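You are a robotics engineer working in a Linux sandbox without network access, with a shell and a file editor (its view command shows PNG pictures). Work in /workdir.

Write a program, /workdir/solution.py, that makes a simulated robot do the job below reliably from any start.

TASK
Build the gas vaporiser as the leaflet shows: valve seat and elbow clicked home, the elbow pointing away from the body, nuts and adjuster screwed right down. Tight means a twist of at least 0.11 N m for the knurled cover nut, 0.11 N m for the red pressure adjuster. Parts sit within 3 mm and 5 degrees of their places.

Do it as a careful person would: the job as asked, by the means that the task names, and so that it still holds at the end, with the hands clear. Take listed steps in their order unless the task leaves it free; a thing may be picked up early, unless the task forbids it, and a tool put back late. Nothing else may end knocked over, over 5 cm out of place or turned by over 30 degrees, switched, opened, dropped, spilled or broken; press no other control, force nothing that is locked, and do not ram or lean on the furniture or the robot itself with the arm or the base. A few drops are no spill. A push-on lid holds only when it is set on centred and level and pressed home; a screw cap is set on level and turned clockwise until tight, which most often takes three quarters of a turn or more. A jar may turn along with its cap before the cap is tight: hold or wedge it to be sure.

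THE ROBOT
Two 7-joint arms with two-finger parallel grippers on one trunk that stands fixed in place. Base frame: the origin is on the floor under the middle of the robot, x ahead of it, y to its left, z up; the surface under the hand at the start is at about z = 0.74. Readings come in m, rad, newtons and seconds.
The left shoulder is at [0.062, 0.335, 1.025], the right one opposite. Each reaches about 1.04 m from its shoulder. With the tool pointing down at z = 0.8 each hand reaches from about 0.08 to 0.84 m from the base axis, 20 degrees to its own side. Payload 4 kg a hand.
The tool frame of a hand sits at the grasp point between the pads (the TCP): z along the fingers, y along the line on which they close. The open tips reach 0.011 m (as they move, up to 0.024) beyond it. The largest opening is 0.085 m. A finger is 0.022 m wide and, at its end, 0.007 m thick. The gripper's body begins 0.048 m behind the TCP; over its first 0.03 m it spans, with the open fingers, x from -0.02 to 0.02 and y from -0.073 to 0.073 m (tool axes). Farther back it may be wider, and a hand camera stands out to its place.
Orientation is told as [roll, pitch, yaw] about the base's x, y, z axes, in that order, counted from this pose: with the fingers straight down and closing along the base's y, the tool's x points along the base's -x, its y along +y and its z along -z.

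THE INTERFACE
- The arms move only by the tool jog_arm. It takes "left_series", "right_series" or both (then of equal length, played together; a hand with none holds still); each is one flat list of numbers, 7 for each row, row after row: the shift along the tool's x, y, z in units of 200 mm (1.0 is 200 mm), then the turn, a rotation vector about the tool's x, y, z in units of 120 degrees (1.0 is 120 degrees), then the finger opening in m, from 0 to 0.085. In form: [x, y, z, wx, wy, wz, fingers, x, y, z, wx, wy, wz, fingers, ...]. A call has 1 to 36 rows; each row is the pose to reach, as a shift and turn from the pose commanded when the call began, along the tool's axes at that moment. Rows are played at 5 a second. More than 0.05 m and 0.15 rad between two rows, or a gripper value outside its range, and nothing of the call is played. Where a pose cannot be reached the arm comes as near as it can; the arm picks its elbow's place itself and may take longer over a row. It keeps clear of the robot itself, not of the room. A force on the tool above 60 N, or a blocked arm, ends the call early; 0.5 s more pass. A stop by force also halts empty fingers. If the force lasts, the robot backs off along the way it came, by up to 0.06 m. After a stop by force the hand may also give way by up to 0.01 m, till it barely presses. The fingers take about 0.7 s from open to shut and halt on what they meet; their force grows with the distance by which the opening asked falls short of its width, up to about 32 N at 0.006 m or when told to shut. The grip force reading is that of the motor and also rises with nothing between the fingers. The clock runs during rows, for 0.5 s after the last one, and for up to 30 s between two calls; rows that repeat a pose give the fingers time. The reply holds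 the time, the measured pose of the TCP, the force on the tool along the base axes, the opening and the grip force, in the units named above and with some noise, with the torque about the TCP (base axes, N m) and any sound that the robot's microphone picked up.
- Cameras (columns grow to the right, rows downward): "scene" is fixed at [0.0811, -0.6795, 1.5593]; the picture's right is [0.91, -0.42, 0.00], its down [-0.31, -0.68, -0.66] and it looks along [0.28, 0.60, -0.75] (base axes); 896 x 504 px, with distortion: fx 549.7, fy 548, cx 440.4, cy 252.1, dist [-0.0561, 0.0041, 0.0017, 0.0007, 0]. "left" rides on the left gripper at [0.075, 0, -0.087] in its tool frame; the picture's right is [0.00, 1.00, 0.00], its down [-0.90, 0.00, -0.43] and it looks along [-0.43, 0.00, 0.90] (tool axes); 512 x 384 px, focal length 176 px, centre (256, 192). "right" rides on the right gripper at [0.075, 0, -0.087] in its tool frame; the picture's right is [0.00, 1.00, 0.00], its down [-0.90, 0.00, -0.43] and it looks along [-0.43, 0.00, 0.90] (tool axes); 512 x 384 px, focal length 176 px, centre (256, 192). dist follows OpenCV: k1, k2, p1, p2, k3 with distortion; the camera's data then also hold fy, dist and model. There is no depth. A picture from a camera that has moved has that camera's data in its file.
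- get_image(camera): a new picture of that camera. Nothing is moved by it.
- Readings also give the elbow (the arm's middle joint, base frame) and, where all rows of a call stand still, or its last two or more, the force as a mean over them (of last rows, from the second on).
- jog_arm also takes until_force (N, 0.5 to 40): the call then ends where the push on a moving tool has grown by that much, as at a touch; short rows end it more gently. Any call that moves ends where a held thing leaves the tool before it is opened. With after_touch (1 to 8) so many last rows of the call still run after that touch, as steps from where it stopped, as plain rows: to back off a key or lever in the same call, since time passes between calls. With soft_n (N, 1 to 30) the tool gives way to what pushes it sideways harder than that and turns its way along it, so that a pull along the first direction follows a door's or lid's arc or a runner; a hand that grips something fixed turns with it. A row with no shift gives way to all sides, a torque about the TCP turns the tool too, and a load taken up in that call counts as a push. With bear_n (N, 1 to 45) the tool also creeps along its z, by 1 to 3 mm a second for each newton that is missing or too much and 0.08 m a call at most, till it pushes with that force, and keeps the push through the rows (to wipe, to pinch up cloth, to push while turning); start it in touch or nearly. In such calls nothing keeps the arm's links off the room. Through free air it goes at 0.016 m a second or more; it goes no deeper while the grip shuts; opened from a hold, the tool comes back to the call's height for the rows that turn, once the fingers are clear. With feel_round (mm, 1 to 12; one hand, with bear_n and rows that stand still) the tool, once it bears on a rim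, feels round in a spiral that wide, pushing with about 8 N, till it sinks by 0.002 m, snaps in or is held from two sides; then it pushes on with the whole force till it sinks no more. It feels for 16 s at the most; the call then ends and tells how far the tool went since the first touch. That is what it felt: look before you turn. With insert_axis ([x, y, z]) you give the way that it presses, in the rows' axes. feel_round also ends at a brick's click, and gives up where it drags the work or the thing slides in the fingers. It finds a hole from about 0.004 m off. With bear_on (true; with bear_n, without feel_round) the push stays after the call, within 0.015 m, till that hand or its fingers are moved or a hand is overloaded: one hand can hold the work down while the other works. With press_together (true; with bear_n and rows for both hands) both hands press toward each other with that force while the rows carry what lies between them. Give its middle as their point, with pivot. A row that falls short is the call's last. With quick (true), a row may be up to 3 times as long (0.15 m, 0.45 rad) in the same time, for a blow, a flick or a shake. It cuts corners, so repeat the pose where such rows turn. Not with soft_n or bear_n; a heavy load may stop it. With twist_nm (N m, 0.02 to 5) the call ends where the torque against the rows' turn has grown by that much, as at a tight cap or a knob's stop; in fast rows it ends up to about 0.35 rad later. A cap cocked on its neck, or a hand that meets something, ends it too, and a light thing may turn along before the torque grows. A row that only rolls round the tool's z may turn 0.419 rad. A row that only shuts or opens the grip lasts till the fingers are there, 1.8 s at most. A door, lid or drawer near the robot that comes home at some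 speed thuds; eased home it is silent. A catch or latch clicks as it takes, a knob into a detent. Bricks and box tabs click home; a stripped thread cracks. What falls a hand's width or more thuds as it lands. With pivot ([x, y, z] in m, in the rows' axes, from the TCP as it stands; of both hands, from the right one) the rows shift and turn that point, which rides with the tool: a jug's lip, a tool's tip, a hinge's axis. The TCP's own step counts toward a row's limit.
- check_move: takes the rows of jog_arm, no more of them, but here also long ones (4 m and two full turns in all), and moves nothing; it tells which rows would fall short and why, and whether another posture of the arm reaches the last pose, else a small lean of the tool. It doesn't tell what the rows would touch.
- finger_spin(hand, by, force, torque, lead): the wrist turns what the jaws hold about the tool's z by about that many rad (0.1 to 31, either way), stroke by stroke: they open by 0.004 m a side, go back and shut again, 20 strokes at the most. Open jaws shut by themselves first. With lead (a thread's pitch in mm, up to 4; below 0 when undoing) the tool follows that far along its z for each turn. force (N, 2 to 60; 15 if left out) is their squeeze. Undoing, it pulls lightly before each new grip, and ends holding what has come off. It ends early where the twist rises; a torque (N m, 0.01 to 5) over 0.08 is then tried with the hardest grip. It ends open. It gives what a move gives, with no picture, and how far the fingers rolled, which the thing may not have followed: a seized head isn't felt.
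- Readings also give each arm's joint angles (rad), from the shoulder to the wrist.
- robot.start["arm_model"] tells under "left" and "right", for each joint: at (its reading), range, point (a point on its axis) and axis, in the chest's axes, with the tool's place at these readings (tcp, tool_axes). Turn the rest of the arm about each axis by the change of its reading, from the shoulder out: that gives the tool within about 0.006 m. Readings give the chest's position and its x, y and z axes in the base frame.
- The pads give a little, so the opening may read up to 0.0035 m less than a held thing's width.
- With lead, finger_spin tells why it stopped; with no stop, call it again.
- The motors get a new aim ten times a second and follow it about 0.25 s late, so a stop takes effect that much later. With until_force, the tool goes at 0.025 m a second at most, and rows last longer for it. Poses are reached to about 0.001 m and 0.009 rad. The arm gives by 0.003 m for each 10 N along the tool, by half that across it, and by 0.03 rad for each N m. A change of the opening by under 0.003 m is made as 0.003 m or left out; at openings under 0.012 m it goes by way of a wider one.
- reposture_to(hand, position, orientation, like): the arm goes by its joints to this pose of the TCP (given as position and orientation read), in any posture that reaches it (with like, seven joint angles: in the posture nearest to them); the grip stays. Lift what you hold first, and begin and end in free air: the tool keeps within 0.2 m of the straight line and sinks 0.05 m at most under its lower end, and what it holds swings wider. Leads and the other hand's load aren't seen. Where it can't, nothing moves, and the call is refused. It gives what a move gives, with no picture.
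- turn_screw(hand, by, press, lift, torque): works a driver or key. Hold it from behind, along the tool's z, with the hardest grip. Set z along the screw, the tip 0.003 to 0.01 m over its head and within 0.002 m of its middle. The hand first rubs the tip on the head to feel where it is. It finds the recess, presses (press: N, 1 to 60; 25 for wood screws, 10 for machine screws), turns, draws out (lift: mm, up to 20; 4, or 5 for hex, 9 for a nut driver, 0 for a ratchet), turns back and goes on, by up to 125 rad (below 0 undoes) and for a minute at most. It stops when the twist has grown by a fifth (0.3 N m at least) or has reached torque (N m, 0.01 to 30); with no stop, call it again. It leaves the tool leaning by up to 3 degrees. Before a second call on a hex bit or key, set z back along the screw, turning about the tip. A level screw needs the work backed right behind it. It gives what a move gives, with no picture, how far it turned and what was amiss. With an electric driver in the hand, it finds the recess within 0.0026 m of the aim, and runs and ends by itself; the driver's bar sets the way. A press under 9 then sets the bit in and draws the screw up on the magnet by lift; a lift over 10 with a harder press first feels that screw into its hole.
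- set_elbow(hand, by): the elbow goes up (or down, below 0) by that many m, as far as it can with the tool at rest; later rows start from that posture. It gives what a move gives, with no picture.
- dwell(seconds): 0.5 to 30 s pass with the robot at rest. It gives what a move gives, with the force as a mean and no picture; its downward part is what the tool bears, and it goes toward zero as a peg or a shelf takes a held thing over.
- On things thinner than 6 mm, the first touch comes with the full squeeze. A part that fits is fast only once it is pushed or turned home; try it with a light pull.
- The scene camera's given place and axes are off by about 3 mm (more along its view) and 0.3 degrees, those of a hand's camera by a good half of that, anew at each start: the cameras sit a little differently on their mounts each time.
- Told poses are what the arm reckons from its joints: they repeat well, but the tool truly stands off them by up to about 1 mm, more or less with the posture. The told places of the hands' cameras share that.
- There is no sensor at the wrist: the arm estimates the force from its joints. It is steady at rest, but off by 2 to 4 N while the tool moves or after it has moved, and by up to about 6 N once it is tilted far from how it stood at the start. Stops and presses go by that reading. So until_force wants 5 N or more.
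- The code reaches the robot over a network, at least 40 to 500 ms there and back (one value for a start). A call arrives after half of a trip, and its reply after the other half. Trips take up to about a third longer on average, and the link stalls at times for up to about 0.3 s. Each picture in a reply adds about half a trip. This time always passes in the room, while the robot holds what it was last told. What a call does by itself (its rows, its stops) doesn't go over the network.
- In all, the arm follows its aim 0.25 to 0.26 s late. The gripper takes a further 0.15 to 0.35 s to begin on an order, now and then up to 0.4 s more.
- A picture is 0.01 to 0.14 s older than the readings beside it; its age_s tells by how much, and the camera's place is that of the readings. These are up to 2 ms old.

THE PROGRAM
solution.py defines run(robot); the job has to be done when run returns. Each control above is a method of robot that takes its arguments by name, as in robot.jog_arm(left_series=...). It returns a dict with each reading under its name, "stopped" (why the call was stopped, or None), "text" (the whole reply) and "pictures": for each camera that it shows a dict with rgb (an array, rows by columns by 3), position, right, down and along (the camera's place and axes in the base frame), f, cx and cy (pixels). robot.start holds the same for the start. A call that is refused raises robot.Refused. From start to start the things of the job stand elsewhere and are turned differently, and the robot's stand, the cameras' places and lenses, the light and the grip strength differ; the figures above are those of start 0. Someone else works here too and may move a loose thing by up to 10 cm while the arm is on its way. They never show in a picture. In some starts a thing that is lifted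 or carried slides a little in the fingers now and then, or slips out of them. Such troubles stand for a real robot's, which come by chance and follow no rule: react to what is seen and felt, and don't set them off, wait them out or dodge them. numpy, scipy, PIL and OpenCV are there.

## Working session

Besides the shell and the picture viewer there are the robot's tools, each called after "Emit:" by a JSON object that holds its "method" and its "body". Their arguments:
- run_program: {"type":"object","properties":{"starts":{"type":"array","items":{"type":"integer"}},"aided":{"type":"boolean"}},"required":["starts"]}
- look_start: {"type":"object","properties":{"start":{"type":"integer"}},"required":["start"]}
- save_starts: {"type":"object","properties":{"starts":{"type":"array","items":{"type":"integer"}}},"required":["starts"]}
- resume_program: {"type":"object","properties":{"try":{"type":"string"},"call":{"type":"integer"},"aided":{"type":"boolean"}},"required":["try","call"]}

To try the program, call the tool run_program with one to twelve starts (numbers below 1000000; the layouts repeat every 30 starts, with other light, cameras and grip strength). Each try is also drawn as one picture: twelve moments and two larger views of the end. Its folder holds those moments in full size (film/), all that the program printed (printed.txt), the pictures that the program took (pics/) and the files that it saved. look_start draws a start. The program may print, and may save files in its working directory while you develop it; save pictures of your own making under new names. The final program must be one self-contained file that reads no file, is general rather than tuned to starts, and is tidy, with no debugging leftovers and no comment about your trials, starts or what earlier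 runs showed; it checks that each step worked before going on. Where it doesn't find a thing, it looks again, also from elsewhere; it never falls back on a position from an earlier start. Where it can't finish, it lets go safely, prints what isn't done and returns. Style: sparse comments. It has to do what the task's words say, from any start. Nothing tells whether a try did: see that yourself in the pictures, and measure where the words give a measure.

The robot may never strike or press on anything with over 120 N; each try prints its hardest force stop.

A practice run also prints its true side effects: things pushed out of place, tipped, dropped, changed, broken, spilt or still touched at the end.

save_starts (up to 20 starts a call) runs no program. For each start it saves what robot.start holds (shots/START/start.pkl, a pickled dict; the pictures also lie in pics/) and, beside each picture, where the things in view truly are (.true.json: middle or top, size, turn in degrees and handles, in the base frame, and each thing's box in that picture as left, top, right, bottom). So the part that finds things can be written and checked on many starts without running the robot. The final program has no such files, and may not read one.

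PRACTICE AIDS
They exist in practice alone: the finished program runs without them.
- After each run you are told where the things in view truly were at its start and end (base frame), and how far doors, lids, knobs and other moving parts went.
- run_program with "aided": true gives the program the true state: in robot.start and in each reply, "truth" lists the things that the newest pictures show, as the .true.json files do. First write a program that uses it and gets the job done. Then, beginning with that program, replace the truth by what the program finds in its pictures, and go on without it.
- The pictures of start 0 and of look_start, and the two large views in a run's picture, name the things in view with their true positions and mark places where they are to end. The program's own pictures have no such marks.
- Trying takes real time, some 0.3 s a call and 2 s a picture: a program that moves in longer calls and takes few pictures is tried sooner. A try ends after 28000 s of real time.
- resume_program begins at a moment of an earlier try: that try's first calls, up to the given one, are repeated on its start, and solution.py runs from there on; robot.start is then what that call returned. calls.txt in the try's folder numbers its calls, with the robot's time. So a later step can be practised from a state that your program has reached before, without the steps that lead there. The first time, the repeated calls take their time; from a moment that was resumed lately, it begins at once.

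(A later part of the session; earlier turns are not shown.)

Emit:
{"method": "run_program", "body": {"starts": [0,3,6,11], "aided": true}}

```text
start 0: the program crashed; ended at 57 s after 29 calls; force stops 0; side effects: none; picture: runs/014_start0/film.png
truly, at the start (base frame, m): vaporiser body middle [0.485, -0.033, 0.768], turned 178.0 degrees; bronze filter thimble middle [0.462, 0.238, 0.751], turned -157.0 degrees; valve rocker middle [0.517, 0.137, 0.745], turned 85.0 degrees; orange bossed diaphragm middle [0.327, 0.125, 0.749], turned -73.0 degrees; blue main spring middle [0.506, 0.263, 0.755], turned 131.0 degrees; nylon spring seat middle [0.34, 0.285, 0.747], turned -82.0 degrees; black tower cover middle [0.514, -0.27, 0.764], turned -84.0 degrees; brass valve seat middle [0.544, 0.191, 0.748], turned -170.0 degrees; knurled cover nut middle [0.258, -0.066, 0.746], turned 60.0 degrees; knurled cover nut middle [0.292, -0.252, 0.746], turned 112.0 degrees; knurled cover nut middle [0.377, -0.206, 0.746], turned -146.0 degrees; knurled cover nut middle [0.362, -0.435, 0.746], turned 117.0 degrees; red pressure adjuster middle [0.492, -0.163, 0.751], turned -43.0 degrees; green outlet elbow middle [0.5, -0.421, 0.751], turned -121.0 degrees; vaporiser leaflet middle [0.703, -0.13, 0.873], turned -89.0 degrees
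truly, at the end (base frame, m): vaporiser body middle [0.485, -0.033, 0.768], turned 178.0 degrees; bronze filter thimble middle [0.462, 0.238, 0.751], turned -157.0 degrees; valve rocker middle [0.517, 0.137, 0.745], turned 85.0 degrees; orange bossed diaphragm middle [0.327, 0.125, 0.749], turned -73.0 degrees; blue main spring middle [0.506, 0.263, 0.755], turned 131.0 degrees; nylon spring seat middle [0.34, 0.285, 0.747], turned -82.0 degrees; black tower cover middle [0.514, -0.27, 0.764], turned -84.0 degrees; brass valve seat middle [0.544, 0.191, 0.748], turned -170.0 degrees; knurled cover nut middle [0.258, -0.066, 0.746], turned 60.0 degrees; knurled cover nut middle [0.292, -0.252, 0.746], turned 112.0 degrees; knurled cover nut middle [0.377, -0.206, 0.746], turned -146.0 degrees; knurled cover nut middle [0.362, -0.435, 0.746], turned 117.0 degrees; red pressure adjuster middle [0.492, -0.163, 0.751], turned -43.0 degrees; green outlet elbow middle [0.5, -0.421, 0.751], turned -121.0 degrees; length of timber middle [0.79, 0.42, 0.759], turned -86.0 degrees
Traceback (most recent call last):
  File "solution.py", line 1411, in run
    try: _run(Spy(robot))
         ~~~~^^^^^^^^^^^^
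  File "solution.py", line 1325, in run
    job.build()
    ~~~~~~~~~^^
  File "solution.py", line 1315, in build
    self.survey()
    ~~~~~~~~~~~^^
  File "solution.py", line 1382, in g
    if after: after(self,r,c,*a,**k)
              ~~~~~^^^^^^^^^^^^^^^^^
  File "solution.py", line 1390, in <lambda>
    hook(Hands,'survey',None,lambda j,r,c:log('survey',j.reading['time'],j.bench.body and (j.bench.body.p[:2].round(3),round(np.degrees(j.bench.body.yaw))),j.bench.leaflet and (j.bench.leaflet[0].p[:2].round(3),round(j.bench.leaflet[1],2)),[f'{t.kind.name[-6:]} {t.score:.2f}' for t in j.bench.things]))
                                          ~~~^^^^^^^^^^^^^^^^^^^^^^^^^^^^^^^^^^^^^^^^^^^^^^^^^^^^^^^^^^^^^^^^^^^^^^^^^^^^^^^^^^^^^^^^^^^^^^^^^^^^^^^^^^^^^^^^^^^^^^^^^^^^^^^^^^^^^^^^^^^^^^^^^^^^^^^^^^^^^^^^^^^^^^^^^^^^^^^^^^^^^^^^^^^^^^^^^^^^^^^^^^^^^^^^^^^^^^^^^^^^^^^^^^^^^^^^^^^^^^^^^^^^^^^^^^^^^^^^^
  File "solution.py", line 1335, in log
    def log(*a): print(*a,file=LOG,flush=True)
                 ~~~~~^^^^^^^^^^^^^^^^^^^^^^^^
TypeError: log() got an unexpected keyword argument 'file'

During handling of the above exception, another exception occurred:

Traceback (most recent call last):
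  File "solution.py", line 1412, in run
    except Exception: log(traceback.format_exc())
                      ~~~^^^^^^^^^^^^^^^^^^^^^^^^
  File "solution.py", line 1335, in log
    def log(*a): print(*a,file=LOG,flush=True)
                 ~~~~~^^^^^^^^^^^^^^^^^^^^^^^^
TypeError: log() got an unexpected keyword argument 'file'

start 3: the program crashed; ended at 48 s after 29 calls; force stops 0; side effects: none; picture: runs/014_start3/film.png
truly, at the start (base frame, m): vaporiser body middle [0.514, 0.04, 0.768], turned -92.0 degrees; bronze filter thimble middle [0.609, 0.237, 0.751], turned 152.0 degrees; valve rocker middle [0.659, 0.358, 0.745], turned 72.0 degrees; orange bossed diaphragm middle [0.342, 0.06, 0.749], turned -178.0 degrees; blue main spring middle [0.44, 0.311, 0.755], turned -2.0 degrees; nylon spring seat middle [0.355, 0.239, 0.747], turned -144.0 degrees; black tower cover middle [0.565, -0.167, 0.764], turned 140.0 degrees; brass valve seat middle [0.547, 0.228, 0.748], turned 89.0 degrees; knurled cover nut middle [0.447, -0.095, 0.746], turned 35.0 degrees; knurled cover nut middle [0.348, -0.141, 0.746], turned -16.0 degrees; knurled cover nut middle [0.291, -0.178, 0.746], turned 130.0 degrees; knurled cover nut middle [0.333, -0.266, 0.746], turned -84.0 degrees; red pressure adjuster middle [0.626, -0.007, 0.751], turned -5.0 degrees; green outlet elbow middle [0.468, -0.296, 0.751], turned -59.0 degrees; vaporiser leaflet middle [0.802, 0.062, 0.873], turned -84.0 degrees
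truly, at the end (base frame, m): vaporiser body middle [0.514, 0.04, 0.768], turned -92.0 degrees; bronze filter thimble middle [0.609, 0.237, 0.751], turned 152.0 degrees; valve rocker middle [0.659, 0.358, 0.745], turned 72.0 degrees; blue main spring middle [0.44, 0.311, 0.755], turned -2.0 degrees; black tower cover middle [0.565, -0.167, 0.764], turned 140.0 degrees; brass valve seat middle [0.547, 0.228, 0.748], turned 89.0 degrees; knurled cover nut middle [0.447, -0.095, 0.746], turned 35.0 degrees; knurled cover nut middle [0.333, -0.266, 0.746], turned -84.0 degrees; red pressure adjuster middle [0.626, -0.007, 0.751], turned -5.0 degrees; green outlet elbow middle [0.468, -0.296, 0.751], turned -59.0 degrees
Traceback (most recent call last):
  File "solution.py", line 1378, in g
    try: r=f(self,*a,**k)
           ~^^^^^^^^^^^^^
  File "solution.py", line 989, in survey
    raise Setback('the body was not found')
<run_path>.Setback: the body was not found

During handling of the above exception, another exception occurred:

Traceback (most recent call last):
  File "solution.py", line 1411, in run
    try: _run(Spy(robot))
         ~~~~^^^^^^^^^^^^
  File "solution.py", line 1325, in run
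    job.build()
    ~~~~~~~~~^^
  File "solution.py", line 1315, in build
    self.survey()
    ~~~~~~~~~~~^^
  File "solution.py", line 1380, in g
    if after: after(self,e,c,*a,**k)
              ~~~~~^^^^^^^^^^^^^^^^^
  File "solution.py", line 1390, in <lambda>
    hook(Hands,'survey',None,lambda j,r,c:log('survey',j.reading['time'],j.bench.body and (j.bench.body.p[:2].round(3),round(np.degrees(j.bench.body.yaw))),j.bench.leaflet and (j.bench.leaflet[0].p[:2].round(3),round(j.bench.leaflet[1],2)),[f'{t.kind.name[-6:]} {t.score:.2f}' for t in j.bench.things]))
                                          ~~~^^^^^^^^^^^^^^^^^^^^^^^^^^^^^^^^^^^^^^^^^^^^^^^^^^^^^^^^^^^^^^^^^^^^^^^^^^^^^^^^^^^^^^^^^^^^^^^^^^^^^^^^^^^^^^^^^^^^^^^^^^^^^^^^^^^^^^^^^^^^^^^^^^^^^^^^^^^^^^^^^^^^^^^^^^^^^^^^^^^^^^^^^^^^^^^^^^^^^^^^^^^^^^^^^^^^^^^^^^^^^^^^^^^^^^^^^^^^^^^^^^^^^^^^^^^^^^^^^
  File "solution.py", line 1335, in log
    def log(*a): print(*a,file=LOG,flush=True)
                 ~~~~~^^^^^^^^^^^^^^^^^^^^^^^^
TypeError: log() got an unexpected keyword argument 'file'

During handling of the above exception, another exception occurred:

Traceback (most recent call last):
  File "solution.py", line 1412, in run
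    except Exception: log(traceback.format_exc())
                      ~~~^^^^^^^^^^^^^^^^^^^^^^^^
  File "solution.py", line 1335, in log
    def log(*a): print(*a,file=LOG,flush=True)
                 ~~~~~^^^^^^^^^^^^^^^^^^^^^^^^
TypeError: log() got an unexpected keyword argument 'file'

start 6: the program crashed; ended at 24 s after 15 calls; force stops 0; side effects: none; picture: runs/014_start6/film.png
truly, at the start (base frame, m): vaporiser body middle [0.557, 0.157, 0.768], turned -84.0 degrees; bronze filter thimble middle [0.47, 0.549, 0.751], turned -140.0 degrees; valve rocker middle [0.495, 0.312, 0.745], turned -152.0 degrees; orange bossed diaphragm middle [0.355, 0.079, 0.749], turned 45.0 degrees; blue main spring middle [0.526, 0.385, 0.755], turned -80.0 degrees; nylon spring seat middle [0.354, 0.337, 0.747], turned 77.0 degrees; black tower cover middle [0.676, -0.169, 0.764], turned -82.0 degrees; brass valve seat middle [0.562, 0.305, 0.748], turned 54.0 degrees; knurled cover nut middle [0.572, -0.021, 0.746], turned -138.0 degrees; knurled cover nut middle [0.568, -0.094, 0.746], turned 16.0 degrees; knurled cover nut middle [0.477, -0.132, 0.746], turned -156.0 degrees; knurled cover nut middle [0.54, -0.212, 0.746], turned -48.0 degrees; red pressure adjuster middle [0.502, 0.048, 0.751], turned 97.0 degrees; green outlet elbow middle [0.599, -0.304, 0.751], turned 144.0 degrees; vaporiser leaflet middle [0.791, 0.153, 0.873], turned -97.0 degrees
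truly, at the end (base frame, m): vaporiser body middle [0.557, 0.157, 0.768], turned -84.0 degrees; bronze filter thimble middle [0.47, 0.549, 0.751], turned -140.0 degrees; valve rocker middle [0.495, 0.312, 0.745], turned -152.0 degrees; orange bossed diaphragm middle [0.355, 0.079, 0.749], turned 45.0 degrees; blue main spring middle [0.526, 0.385, 0.755], turned -80.0 degrees; nylon spring seat middle [0.354, 0.337, 0.747], turned 77.0 degrees; black tower cover middle [0.676, -0.169, 0.764], turned -82.0 degrees; brass valve seat middle [0.562, 0.305, 0.748], turned 54.0 degrees; knurled cover nut middle [0.572, -0.021, 0.746], turned -138.0 degrees; knurled cover nut middle [0.568, -0.094, 0.746], turned 16.0 degrees; knurled cover nut middle [0.477, -0.132, 0.746], turned -156.0 degrees; knurled cover nut middle [0.54, -0.212, 0.746], turned -48.0 degrees; red pressure adjuster middle [0.502, 0.048, 0.751], turned 97.0 degrees; green outlet elbow middle [0.599, -0.304, 0.751], turned 144.0 degrees; length of timber middle [0.84, 0.62, 0.759], turned -86.0 degrees
Traceback (most recent call last):
  File "solution.py", line 1411, in run
    try: _run(Spy(robot))
         ~~~~^^^^^^^^^^^^
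  File "solution.py", line 1325, in run
    job.build()
    ~~~~~~~~~^^
  File "solution.py", line 1315, in build
    self.survey()
    ~~~~~~~~~~~^^
  File "solution.py", line 1382, in g
    if after: after(self,r,c,*a,**k)
              ~~~~~^^^^^^^^^^^^^^^^^
  File "solution.py", line 1390, in <lambda>
    hook(Hands,'survey',None,lambda j,r,c:log('survey',j.reading['time'],j.bench.body and (j.bench.body.p[:2].round(3),round(np.degrees(j.bench.body.yaw))),j.bench.leaflet and (j.bench.leaflet[0].p[:2].round(3),round(j.bench.leaflet[1],2)),[f'{t.kind.name[-6:]} {t.score:.2f}' for t in j.bench.things]))
                                          ~~~^^^^^^^^^^^^^^^^^^^^^^^^^^^^^^^^^^^^^^^^^^^^^^^^^^^^^^^^^^^^^^^^^^^^^^^^^^^^^^^^^^^^^^^^^^^^^^^^^^^^^^^^^^^^^^^^^^^^^^^^^^^^^^^^^^^^^^^^^^^^^^^^^^^^^^^^^^^^^^^^^^^^^^^^^^^^^^^^^^^^^^^^^^^^^^^^^^^^^^^^^^^^^^^^^^^^^^^^^^^^^^^^^^^^^^^^^^^^^^^^^^^^^^^^^^^^^^^^^
  File "solution.py", line 1335, in log
    def log(*a): print(*a,file=LOG,flush=True)
                 ~~~~~^^^^^^^^^^^^^^^^^^^^^^^^
TypeError: log() got an unexpected keyword argument 'file'

During handling of the above exception, another exception occurred:

Traceback (most recent call last):
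  File "solution.py", line 1412, in run
    except Exception: log(traceback.format_exc())
                      ~~~^^^^^^^^^^^^^^^^^^^^^^^^
  File "solution.py", line 1335, in log
    def log(*a): print(*a,file=LOG,flush=True)
                 ~~~~~^^^^^^^^^^^^^^^^^^^^^^^^
TypeError: log() got an unexpected keyword argument 'file'

start 11: the program crashed; ended at 24 s after 15 calls; force stops 0; side effects: none; picture: runs/014_start11/film.png
truly, at the start (base frame, m): vaporiser body middle [0.562, -0.03, 0.768], turned -59.0 degrees; bronze filter thimble middle [0.75, 0.204, 0.751], turned -177.0 degrees; valve rocker middle [0.462, 0.207, 0.745], turned -176.0 degrees; orange bossed diaphragm middle [0.754, 0.32, 0.749], turned 103.0 degrees; blue main spring middle [0.737, 0.01, 0.755], turned -166.0 degrees; nylon spring seat middle [0.628, 0.178, 0.747], turned -21.0 degrees; black tower cover middle [0.692, -0.354, 0.764], turned -127.0 degrees; brass valve seat middle [0.71, 0.125, 0.748], turned -151.0 degrees; knurled cover nut middle [0.423, -0.119, 0.746], turned 142.0 degrees; knurled cover nut middle [0.402, -0.171, 0.746], turned 107.0 degrees; knurled cover nut middle [0.457, -0.254, 0.746], turned -110.0 degrees; knurled cover nut middle [0.395, -0.261, 0.746], turned -64.0 degrees; red pressure adjuster middle [0.657, -0.209, 0.751], turned 106.0 degrees; green outlet elbow middle [0.451, -0.385, 0.751], turned -7.0 degrees
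truly, at the end (base frame, m): vaporiser body middle [0.562, -0.03, 0.768], turned -59.0 degrees; bronze filter thimble middle [0.75, 0.204, 0.751], turned -177.0 degrees; valve rocker middle [0.462, 0.207, 0.745], turned -176.0 degrees; orange bossed diaphragm middle [0.754, 0.32, 0.749], turned 103.0 degrees; blue main spring middle [0.737, 0.01, 0.755], turned -166.0 degrees; nylon spring seat middle [0.628, 0.178, 0.747], turned -21.0 degrees; black tower cover middle [0.692, -0.354, 0.764], turned -127.0 degrees; brass valve seat middle [0.71, 0.125, 0.748], turned -151.0 degrees; knurled cover nut middle [0.423, -0.119, 0.746], turned 142.0 degrees; knurled cover nut middle [0.402, -0.171, 0.746], turned 107.0 degrees; knurled cover nut middle [0.457, -0.254, 0.746], turned -110.0 degrees; knurled cover nut middle [0.395, -0.261, 0.746], turned -64.0 degrees; red pressure adjuster middle [0.657, -0.209, 0.751], turned 106.0 degrees; green outlet elbow middle [0.451, -0.385, 0.751], turned -7.0 degrees
Traceback (most recent call last):
  File "solution.py", line 1411, in run
    try: _run(Spy(robot))
         ~~~~^^^^^^^^^^^^
  File "solution.py", line 1325, in run
    job.build()
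    ~~~~~~~~~^^
  File "solution.py", line 1315, in build
    self.survey()
    ~~~~~~~~~~~^^
  File "solution.py", line 1382, in g
    if after: after(self,r,c,*a,**k)
              ~~~~~^^^^^^^^^^^^^^^^^
  File "solution.py", line 1390, in <lambda>
    hook(Hands,'survey',None,lambda j,r,c:log('survey',j.reading['time'],j.bench.body and (j.bench.body.p[:2].round(3),round(np.degrees(j.bench.body.yaw))),j.bench.leaflet and (j.bench.leaflet[0].p[:2].round(3),round(j.bench.leaflet[1],2)),[f'{t.kind.name[-6:]} {t.score:.2f}' for t in j.bench.things]))
                                          ~~~^^^^^^^^^^^^^^^^^^^^^^^^^^^^^^^^^^^^^^^^^^^^^^^^^^^^^^^^^^^^^^^^^^^^^^^^^^^^^^^^^^^^^^^^^^^^^^^^^^^^^^^^^^^^^^^^^^^^^^^^^^^^^^^^^^^^^^^^^^^^^^^^^^^^^^^^^^^^^^^^^^^^^^^^^^^^^^^^^^^^^^^^^^^^^^^^^^^^^^^^^^^^^^^^^^^^^^^^^^^^^^^^^^^^^^^^^^^^^^^^^^^^^^^^^^^^^^^^^
  File "solution.py", line 1335, in log
    def log(*a): print(*a,file=LOG,flush=True)
                 ~~~~~^^^^^^^^^^^^^^^^^^^^^^^^
TypeError: log() got an unexpected keyword argument 'file'

During handling of the above exception, another exception occurred:

Traceback (most recent call last):
  File "solution.py", line 1412, in run
    except Exception: log(traceback.format_exc())
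                      ~~~^^^^^^^^^^^^^^^^^^^^^^^^
  File "solution.py", line 1335, in log
    def log(*a): print(*a,file=LOG,flush=True)
                 ~~~~~^^^^^^^^^^^^^^^^^^^^^^^^
TypeError: log() got an unexpected keyword argument 'file'
```

```bash
cd /workdir; for d in runs/014*; do echo $d; tail -n 12 $d/log.txt | cut -c1-220; done
```

```text
runs/014_start0
runs/014_start11
runs/014_start3
runs/014_start6
```

```bash
cd /workdir; ls; ls src dev runs | head -100; cat dev/log.py; cat dev/mk.sh; cat dev/quick.py; cat dev/off.py
```

```text
dev
pics
runs
shots
solution.py
src
src_old
start0
v
dev:
base.py
e1.py
e10.py
e2.py
e3.py
e4.py
e5.py
e6.py
e7.py
e8.py
e9.py
geo.py
job0.py
log.py
mk.sh
off.py
p.sh
quick.py
t1.py
t2.py
t3.py
t4.py
t5.py
t6.py
t7.py
vw.py

runs:
002_start1
003_start3
004_start3
005_start3
006_start3
007_start3
008_start3
009_start3
010_start1
011_start0
011_start1
011_start3
012_start0
013_start10
013_start11
013_start12
013_start2
013_start4
013_start5
013_start6
013_start7
013_start8
013_start9
014_start0
014_start11
014_start3
014_start6

src:
a_core.py
b_view.py
c_parts.py
d_arm.py
e_bench.py
f_job.py


# ======== development hooks
import pickle, json, time, traceback, os
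LOG=open('log.txt','w')
def log(*a): print(*a,file=LOG,flush=True)
print=log
NAMES={'filter':'bronze filter thimble','valve seat':'brass valve seat','rocker':'valve rocker','diaphragm':'orange bossed diaphragm','spring':'blue main spring','spring seat':'nylon spring seat','cover':'black tower cover','nut':'knurled cover nut','adjuster':'red pressure adjuster','elbow':'green outlet elbow'}
DEV=dict(n=0,truth=[],job=None,tag='')
def mm(v): return '('+' '.join(f'{x/MM:.1f}' for x in v)+')'
class Spy:
    def __init__(s,robot): s.r=robot; s.start=robot.start; s.Refused=robot.Refused; s.calls=open('trace.txt','w'); s.n=0
    def __getattr__(s,name):
        def call(**kw):
            r=getattr(s.r,name)(**kw); s.n+=1
            if 'truth' in r: DEV['truth']=r['truth']
            j=DEV['job']; a=j and j.active
            extra=' / '.join(l for l in r['text'].split('\n') if not l.startswith(('left','right','time','chest'))) if name!='get_image' else ''
            opts={k:v for k,v in kw.items() if not k.endswith('series')}
            if a and a.name+'_position' in r:
                h=a.name; line=f"{s.n} {r['time']} {DEV['tag']} {name} {opts} {h} {r[h+'_position']} {r[h+'_orientation']} F{r[h+'_contact_force']} w{r[h+'_width']} q{np.round(r[h+'_joint angles'],1).tolist()} | {extra[:200]}"
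                if a.hold:
                    tool=Pose(r[h+'_position'],Rotation.from_euler('xyz',r[h+'_orientation']).as_matrix()@TOOL_DOWN)
                    t=tr(a.hold.kind,tool.p)
                    if t: line+=f" || inhand {mm(tool.inv()@np.array(t['centre']))} tilt {t['tilt']} z {t['foot_top_z']}"
                s.calls.write(line+'\n'); s.calls.flush()
                if 'heard' in r['text'] or name=='finger_spin' or 'feel_round' in kw or 'left the tool' in r['text']:
                    t=[t for t in DEV['truth'] if 'body' in t['name'] or norm(np.array(t['centre'][:2])-r[h+'_position'][:2])<0.02]
                    log('     ',r['time'],name,kw.get('bear_n',''),kw.get('torque',''),extra[:170].replace('the twist at the wrist rose to the torque asked for','TWIST'),'|',' '.join(f"{u['name'].split()[-1]} {u['yaw']:.0f} {u['foot_top_z'][0]}" for u in t if 'body' in u['name'] or u['name'] in (NAMES['nut'],NAMES['adjuster'])) if name=='finger_spin' else '')
            return r
        return call
def tr(kind,p):
    T=[t for t in DEV['truth'] if t['name']==NAMES[kind.name]]
    return min(T,key=lambda t:norm(np.array(t['centre'][:2])-p[:2])) if T else None
_look=Arm.look
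def look(self):
    v=_look(self); DEV['n']+=1; v.n=DEV['n']; b=self.job.bench
    d=dict(pic=dict(f=v.f,cx=256.,cy=192.,position=v.told.p,right=v.told.R[:,0],down=v.told.R[:,1],along=v.told.R[:,2]),png=cv2.imencode('.png',v.rgb)[1],pose={'h':(v.tool.p,v.tool.R)},w={'h':v.width},mount=v.mount.copy(),truth=DEV['truth'],done=[STEPS.index(s) for s in b.done],body=b.body and (b.body.p,b.body.R),leaflet=b.leaflet and (b.leaflet[0].p,b.leaflet[0].R,b.leaflet[1]),hold=self.hold and (self.hold.kind.name,self.hold.pose.p.copy(),self.hold.pose.R.copy()),by=[f.name for f in traceback.extract_stack()[-7:-1]],tag=DEV['tag'])
    os.makedirs('views',exist_ok=True); pickle.dump(d,open(f'views/{v.n:03d}.pkl','wb'))
    return v
Arm.look=look
_fit=fit
def fit(*a,**k):
    r=_fit(*a,**k); DEV['fit']=r; return r
def hook(cls,name,before=None,after=None):
    f=getattr(cls,name)
    def g(self,*a,**k):
        c=before(self,*a,**k) if before else None
        try: r=f(self,*a,**k)
        except Setback as e:
            if after: after(self,e,c,*a,**k)
            raise
        if after: after(self,r,c,*a,**k)
        return r
    setattr(cls,name,g)
def desc(t):
    u=tr(t.kind,t.p)
    return f"{t.kind.name} {t.posture} {t.p[:2].round(3)} s{t.score:.2f} v{t.view.n}"+(f" err{mm(t.p[:2]-u['centre'][:2])} tilt{u['tilt']}" if u else '')
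def begin(j,step): DEV['tag']=step.kind.name.replace(' ','_'); log(f"== {j.reading['time']} {step.kind.name}")
hook(Job,'install',begin)
hook(Hands,'survey',None,lambda j,r,c:log('survey',j.reading['time'],j.bench.body and (j.bench.body.p[:2].round(3),round(np.degrees(j.bench.body.yaw))),j.bench.leaflet and (j.bench.leaflet[0].p[:2].round(3),round(j.bench.leaflet[1],2)),[f'{t.kind.name[-6:]} {t.score:.2f}' for t in j.bench.things]))
hook(Hands,'calibrate',None,lambda j,r,c,a:log('cal',a.name,mm(a.mount[:3]),np.degrees(a.mount[3:]).round(2),round(DEV['fit'][1],2),mm(j.bench.body.p[:2])))
hook(Hands,'inspect',None,lambda j,r,c,a,t,*x:log('  inspect',a.name,desc(r) if isinstance(r,Thing) else f'{r} v{DEV["n"]} for {desc(t)}'))
hook(Hands,'in_hand',None,lambda j,r,c,a,v:log(f"    hand v{v.n} {mm(a.hold.pose.p)} d{mm((v.tool.inv()@DEV['fit'][0]).p[:2]-a.hold.pose.p[:2])} s{DEV['fit'][1]:.2f}"))
hook(Hands,'fit_body',lambda j,v:j.bench.body,lambda j,r,c,v:log(f"    body v{v.n} d{mm(DEV['fit'][0].p-c.p)} {np.degrees(DEV['fit'][0].yaw-c.yaw):.1f} s{DEV['fit'][1]:.2f}"))
hook(Hands,'relocate',lambda j,*a:log('  relocate'))
hook(Hands,'turn_up',lambda j,*a:log('  turn_up'))
hook(Hands,'set_down',lambda j,*a:log('  set_down'))
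def felt(a,r,c,*x,**k):
    if a.hold and a.tool.p[2]>TABLE+0.035 and norm(a.tool.p[:2]-a.job.bench.body.p[:2])<0.1 and (r is not False or len(x)<2 and k): log('    foot',mm(a.job.bench.body.inv()@(a.tool@a.hold.pose.p)),r)
hook(Arm,'feel',None,felt); hook(Arm,'bear',None,felt)
def sat(j,r,c,a,step,z):
    place=j.bench.body@step.place(z); u=tr(step.kind,place.p)
    log(f"  sits {r} v{DEV['n']} d{mm(DEV['fit'][0].p[:2]-place.p[:2])} {np.degrees(wrap(DEV['fit'][0].yaw-place.yaw)):.1f} s{DEV['fit'][1]:.2f}",u and f"truth {mm((j.bench.body.inv()@np.array(u['centre']))[:2])} foot {(u['foot_top_z'][0]-TABLE)/MM:.0f} tilt {u['tilt']} yaw {np.degrees(wrap(rad(u['yaw'])-j.bench.body.yaw)):.0f}")
hook(Job,'sits',None,sat)
_init=Hands.__init__
def init(self,robot): _init(self,robot); DEV['job']=self
Hands.__init__=init
_run=run
def run(robot):
    t=time.time()
    try: _run(Spy(robot))
    except Exception: log(traceback.format_exc())
    log('END',DEV['job'].reading['time'],'done',len(DEV['job'].bench.done),'real',round(time.time()-t))
#!/bin/bash
cd /workdir; cat src/[a-y]_*.py "$@" > solution.py; python -c "exec(open('solution.py').read().replace(\"open('log.txt','w')\",'None'))"
def short(self,arm,step):
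    arm.spin(2.3,0.08,step.lead); arm.rise(0.04)
Job.screw_down=short
import sys,glob,pickle,json,re
sys.path.insert(0,'/workdir/dev')
for f in sorted(glob.glob('/workdir/src/[a-y]_*.py')): exec(open(f).read(),globals())
def pk(f,h,mount=None):
    d=pickle.load(open(f,'rb'))
    return View(d['pic'],Pose(*d['pose'][h]),d.get('w',{h:0.085})[h],np.zeros(6) if mount is None else mount)
def draw(view,shape,pose,r=50,size=400,gain=1.2,centre=None):
    s=size/2/r; u,v=view.project(pose.p if centre is None else centre)
    M=np.array([[s,0,-(u-r)*s],[0,s,-(v-r)*s]])
    im=np.clip(cv2.warpAffine(view.rgb[:,:,::-1],M,(size,size),flags=cv2.INTER_CUBIC)*gain,0,255).astype(np.uint8)
    if shape:
        for q in (view.outline(shape,pose)[1]-[u-r,v-r])*s: cv2.circle(im,tuple(np.round(q*16).astype(int)),16,(255,0,255),-1,cv2.LINE_AA,4)
    return im
def grid(ims,n):
    ims=list(ims)
    while len(ims)%n: ims.append(np.zeros_like(ims[0]))
    return np.vstack([np.hstack(ims[i:i+n]) for i in range(0,len(ims),n)])
def tune(views,make,G,pose,sigma,ks=(3,2,2,1.5,1.5),fixed=()):
    from scipy.optimize import least_squares
    K=[k for k in G if k not in fixed]; x=np.array([G[k] for k in K],float); x0=x.copy()
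    poses=pose if isinstance(pose,list) else [pose]*len(views)
    y=np.zeros(6); sg=np.array(sigma,float)
    def sh(x): return make({**G,**dict(zip(K,x))})
    for k in ks:
        obs=[]
        for v,p0 in zip(views,poses):
            p=p0@Pose(y[:3]*sg[:3],rot(y[3:]*sg[3:])); eye=p.inv()@v.camera.p
            P0,T=sh(x)(eye); P=p@P0; ok=v.sees(P); uv=v.project(P); t=v.project(P+1e-4*T@p.R.T)-uv; n=np.c_[t[:,1],-t[:,0]]/norm(t,axis=1)[:,None]
            off,c=v.edges(uv,n,k); ok&=c>0.05
            Jx=[]
            for i in range(len(x)):
                for e in (1e-3,-1e-3):
                    P1=sh(x+e*np.eye(len(x))[i])(eye)[0]
                    if len(P1)==len(P0): break
                Jx.append((P1-P0)/e)
            obs.append((v,p0,P0[ok],np.array(Jx)[:,ok],(uv+n*off[:,None])[ok],n[ok]))
        def res(z):
            return np.concatenate([((v.project(p0@Pose(z[:3]*sg[:3],rot(z[3:6]*sg[3:]))@(P0+np.tensordot(z[6:]-x,J,1)))-q)*n).sum(1) for v,p0,P0,J,q,n in obs]+[z[:6]*0.3,(z[6:]-x0)*0.2])
        r=least_squares(res,np.r_[y,x],loss='cauchy',f_scale=k/4); y,x=r.x[:6],r.x[6:]
    print({k:round(float(a),2) for k,a in zip(K,x)},'res',np.median(abs(r.fun)).round(2),(y*sg*1e3).round(1))
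    return sh(x),[p0@Pose(y[:3]*sg[:3],rot(y[3:]*sg[3:])) for p0 in poses]
def pv(f):
    d=pickle.load(open(f,'rb'))
    return View(d['pic'],Pose(*d['pose']['h']),d['w']['h'],d['mount'])
def lv(run,n):
    d=pickle.load(open(glob.glob(f'/workdir/runs/{run}*/views/{n:03d}.pkl')[0],'rb')); d['pic']['rgb']=cv2.imdecode(d['png'],1)
    v=View(d['pic'],Pose(*d['pose']['h']),d['w']['h'],d['mount']); v.d=d; v.n=n
    b=Bench(); b.done=[STEPS[i] for i in d['done']]; b.body=d['body'] and Pose(*d['body']); b.leaflet=d['leaflet'] and (Pose(*d['leaflet'][:2]),d['leaflet'][2]); v.b=b
    return v
KN={k.name:k for k in KINDS}
```

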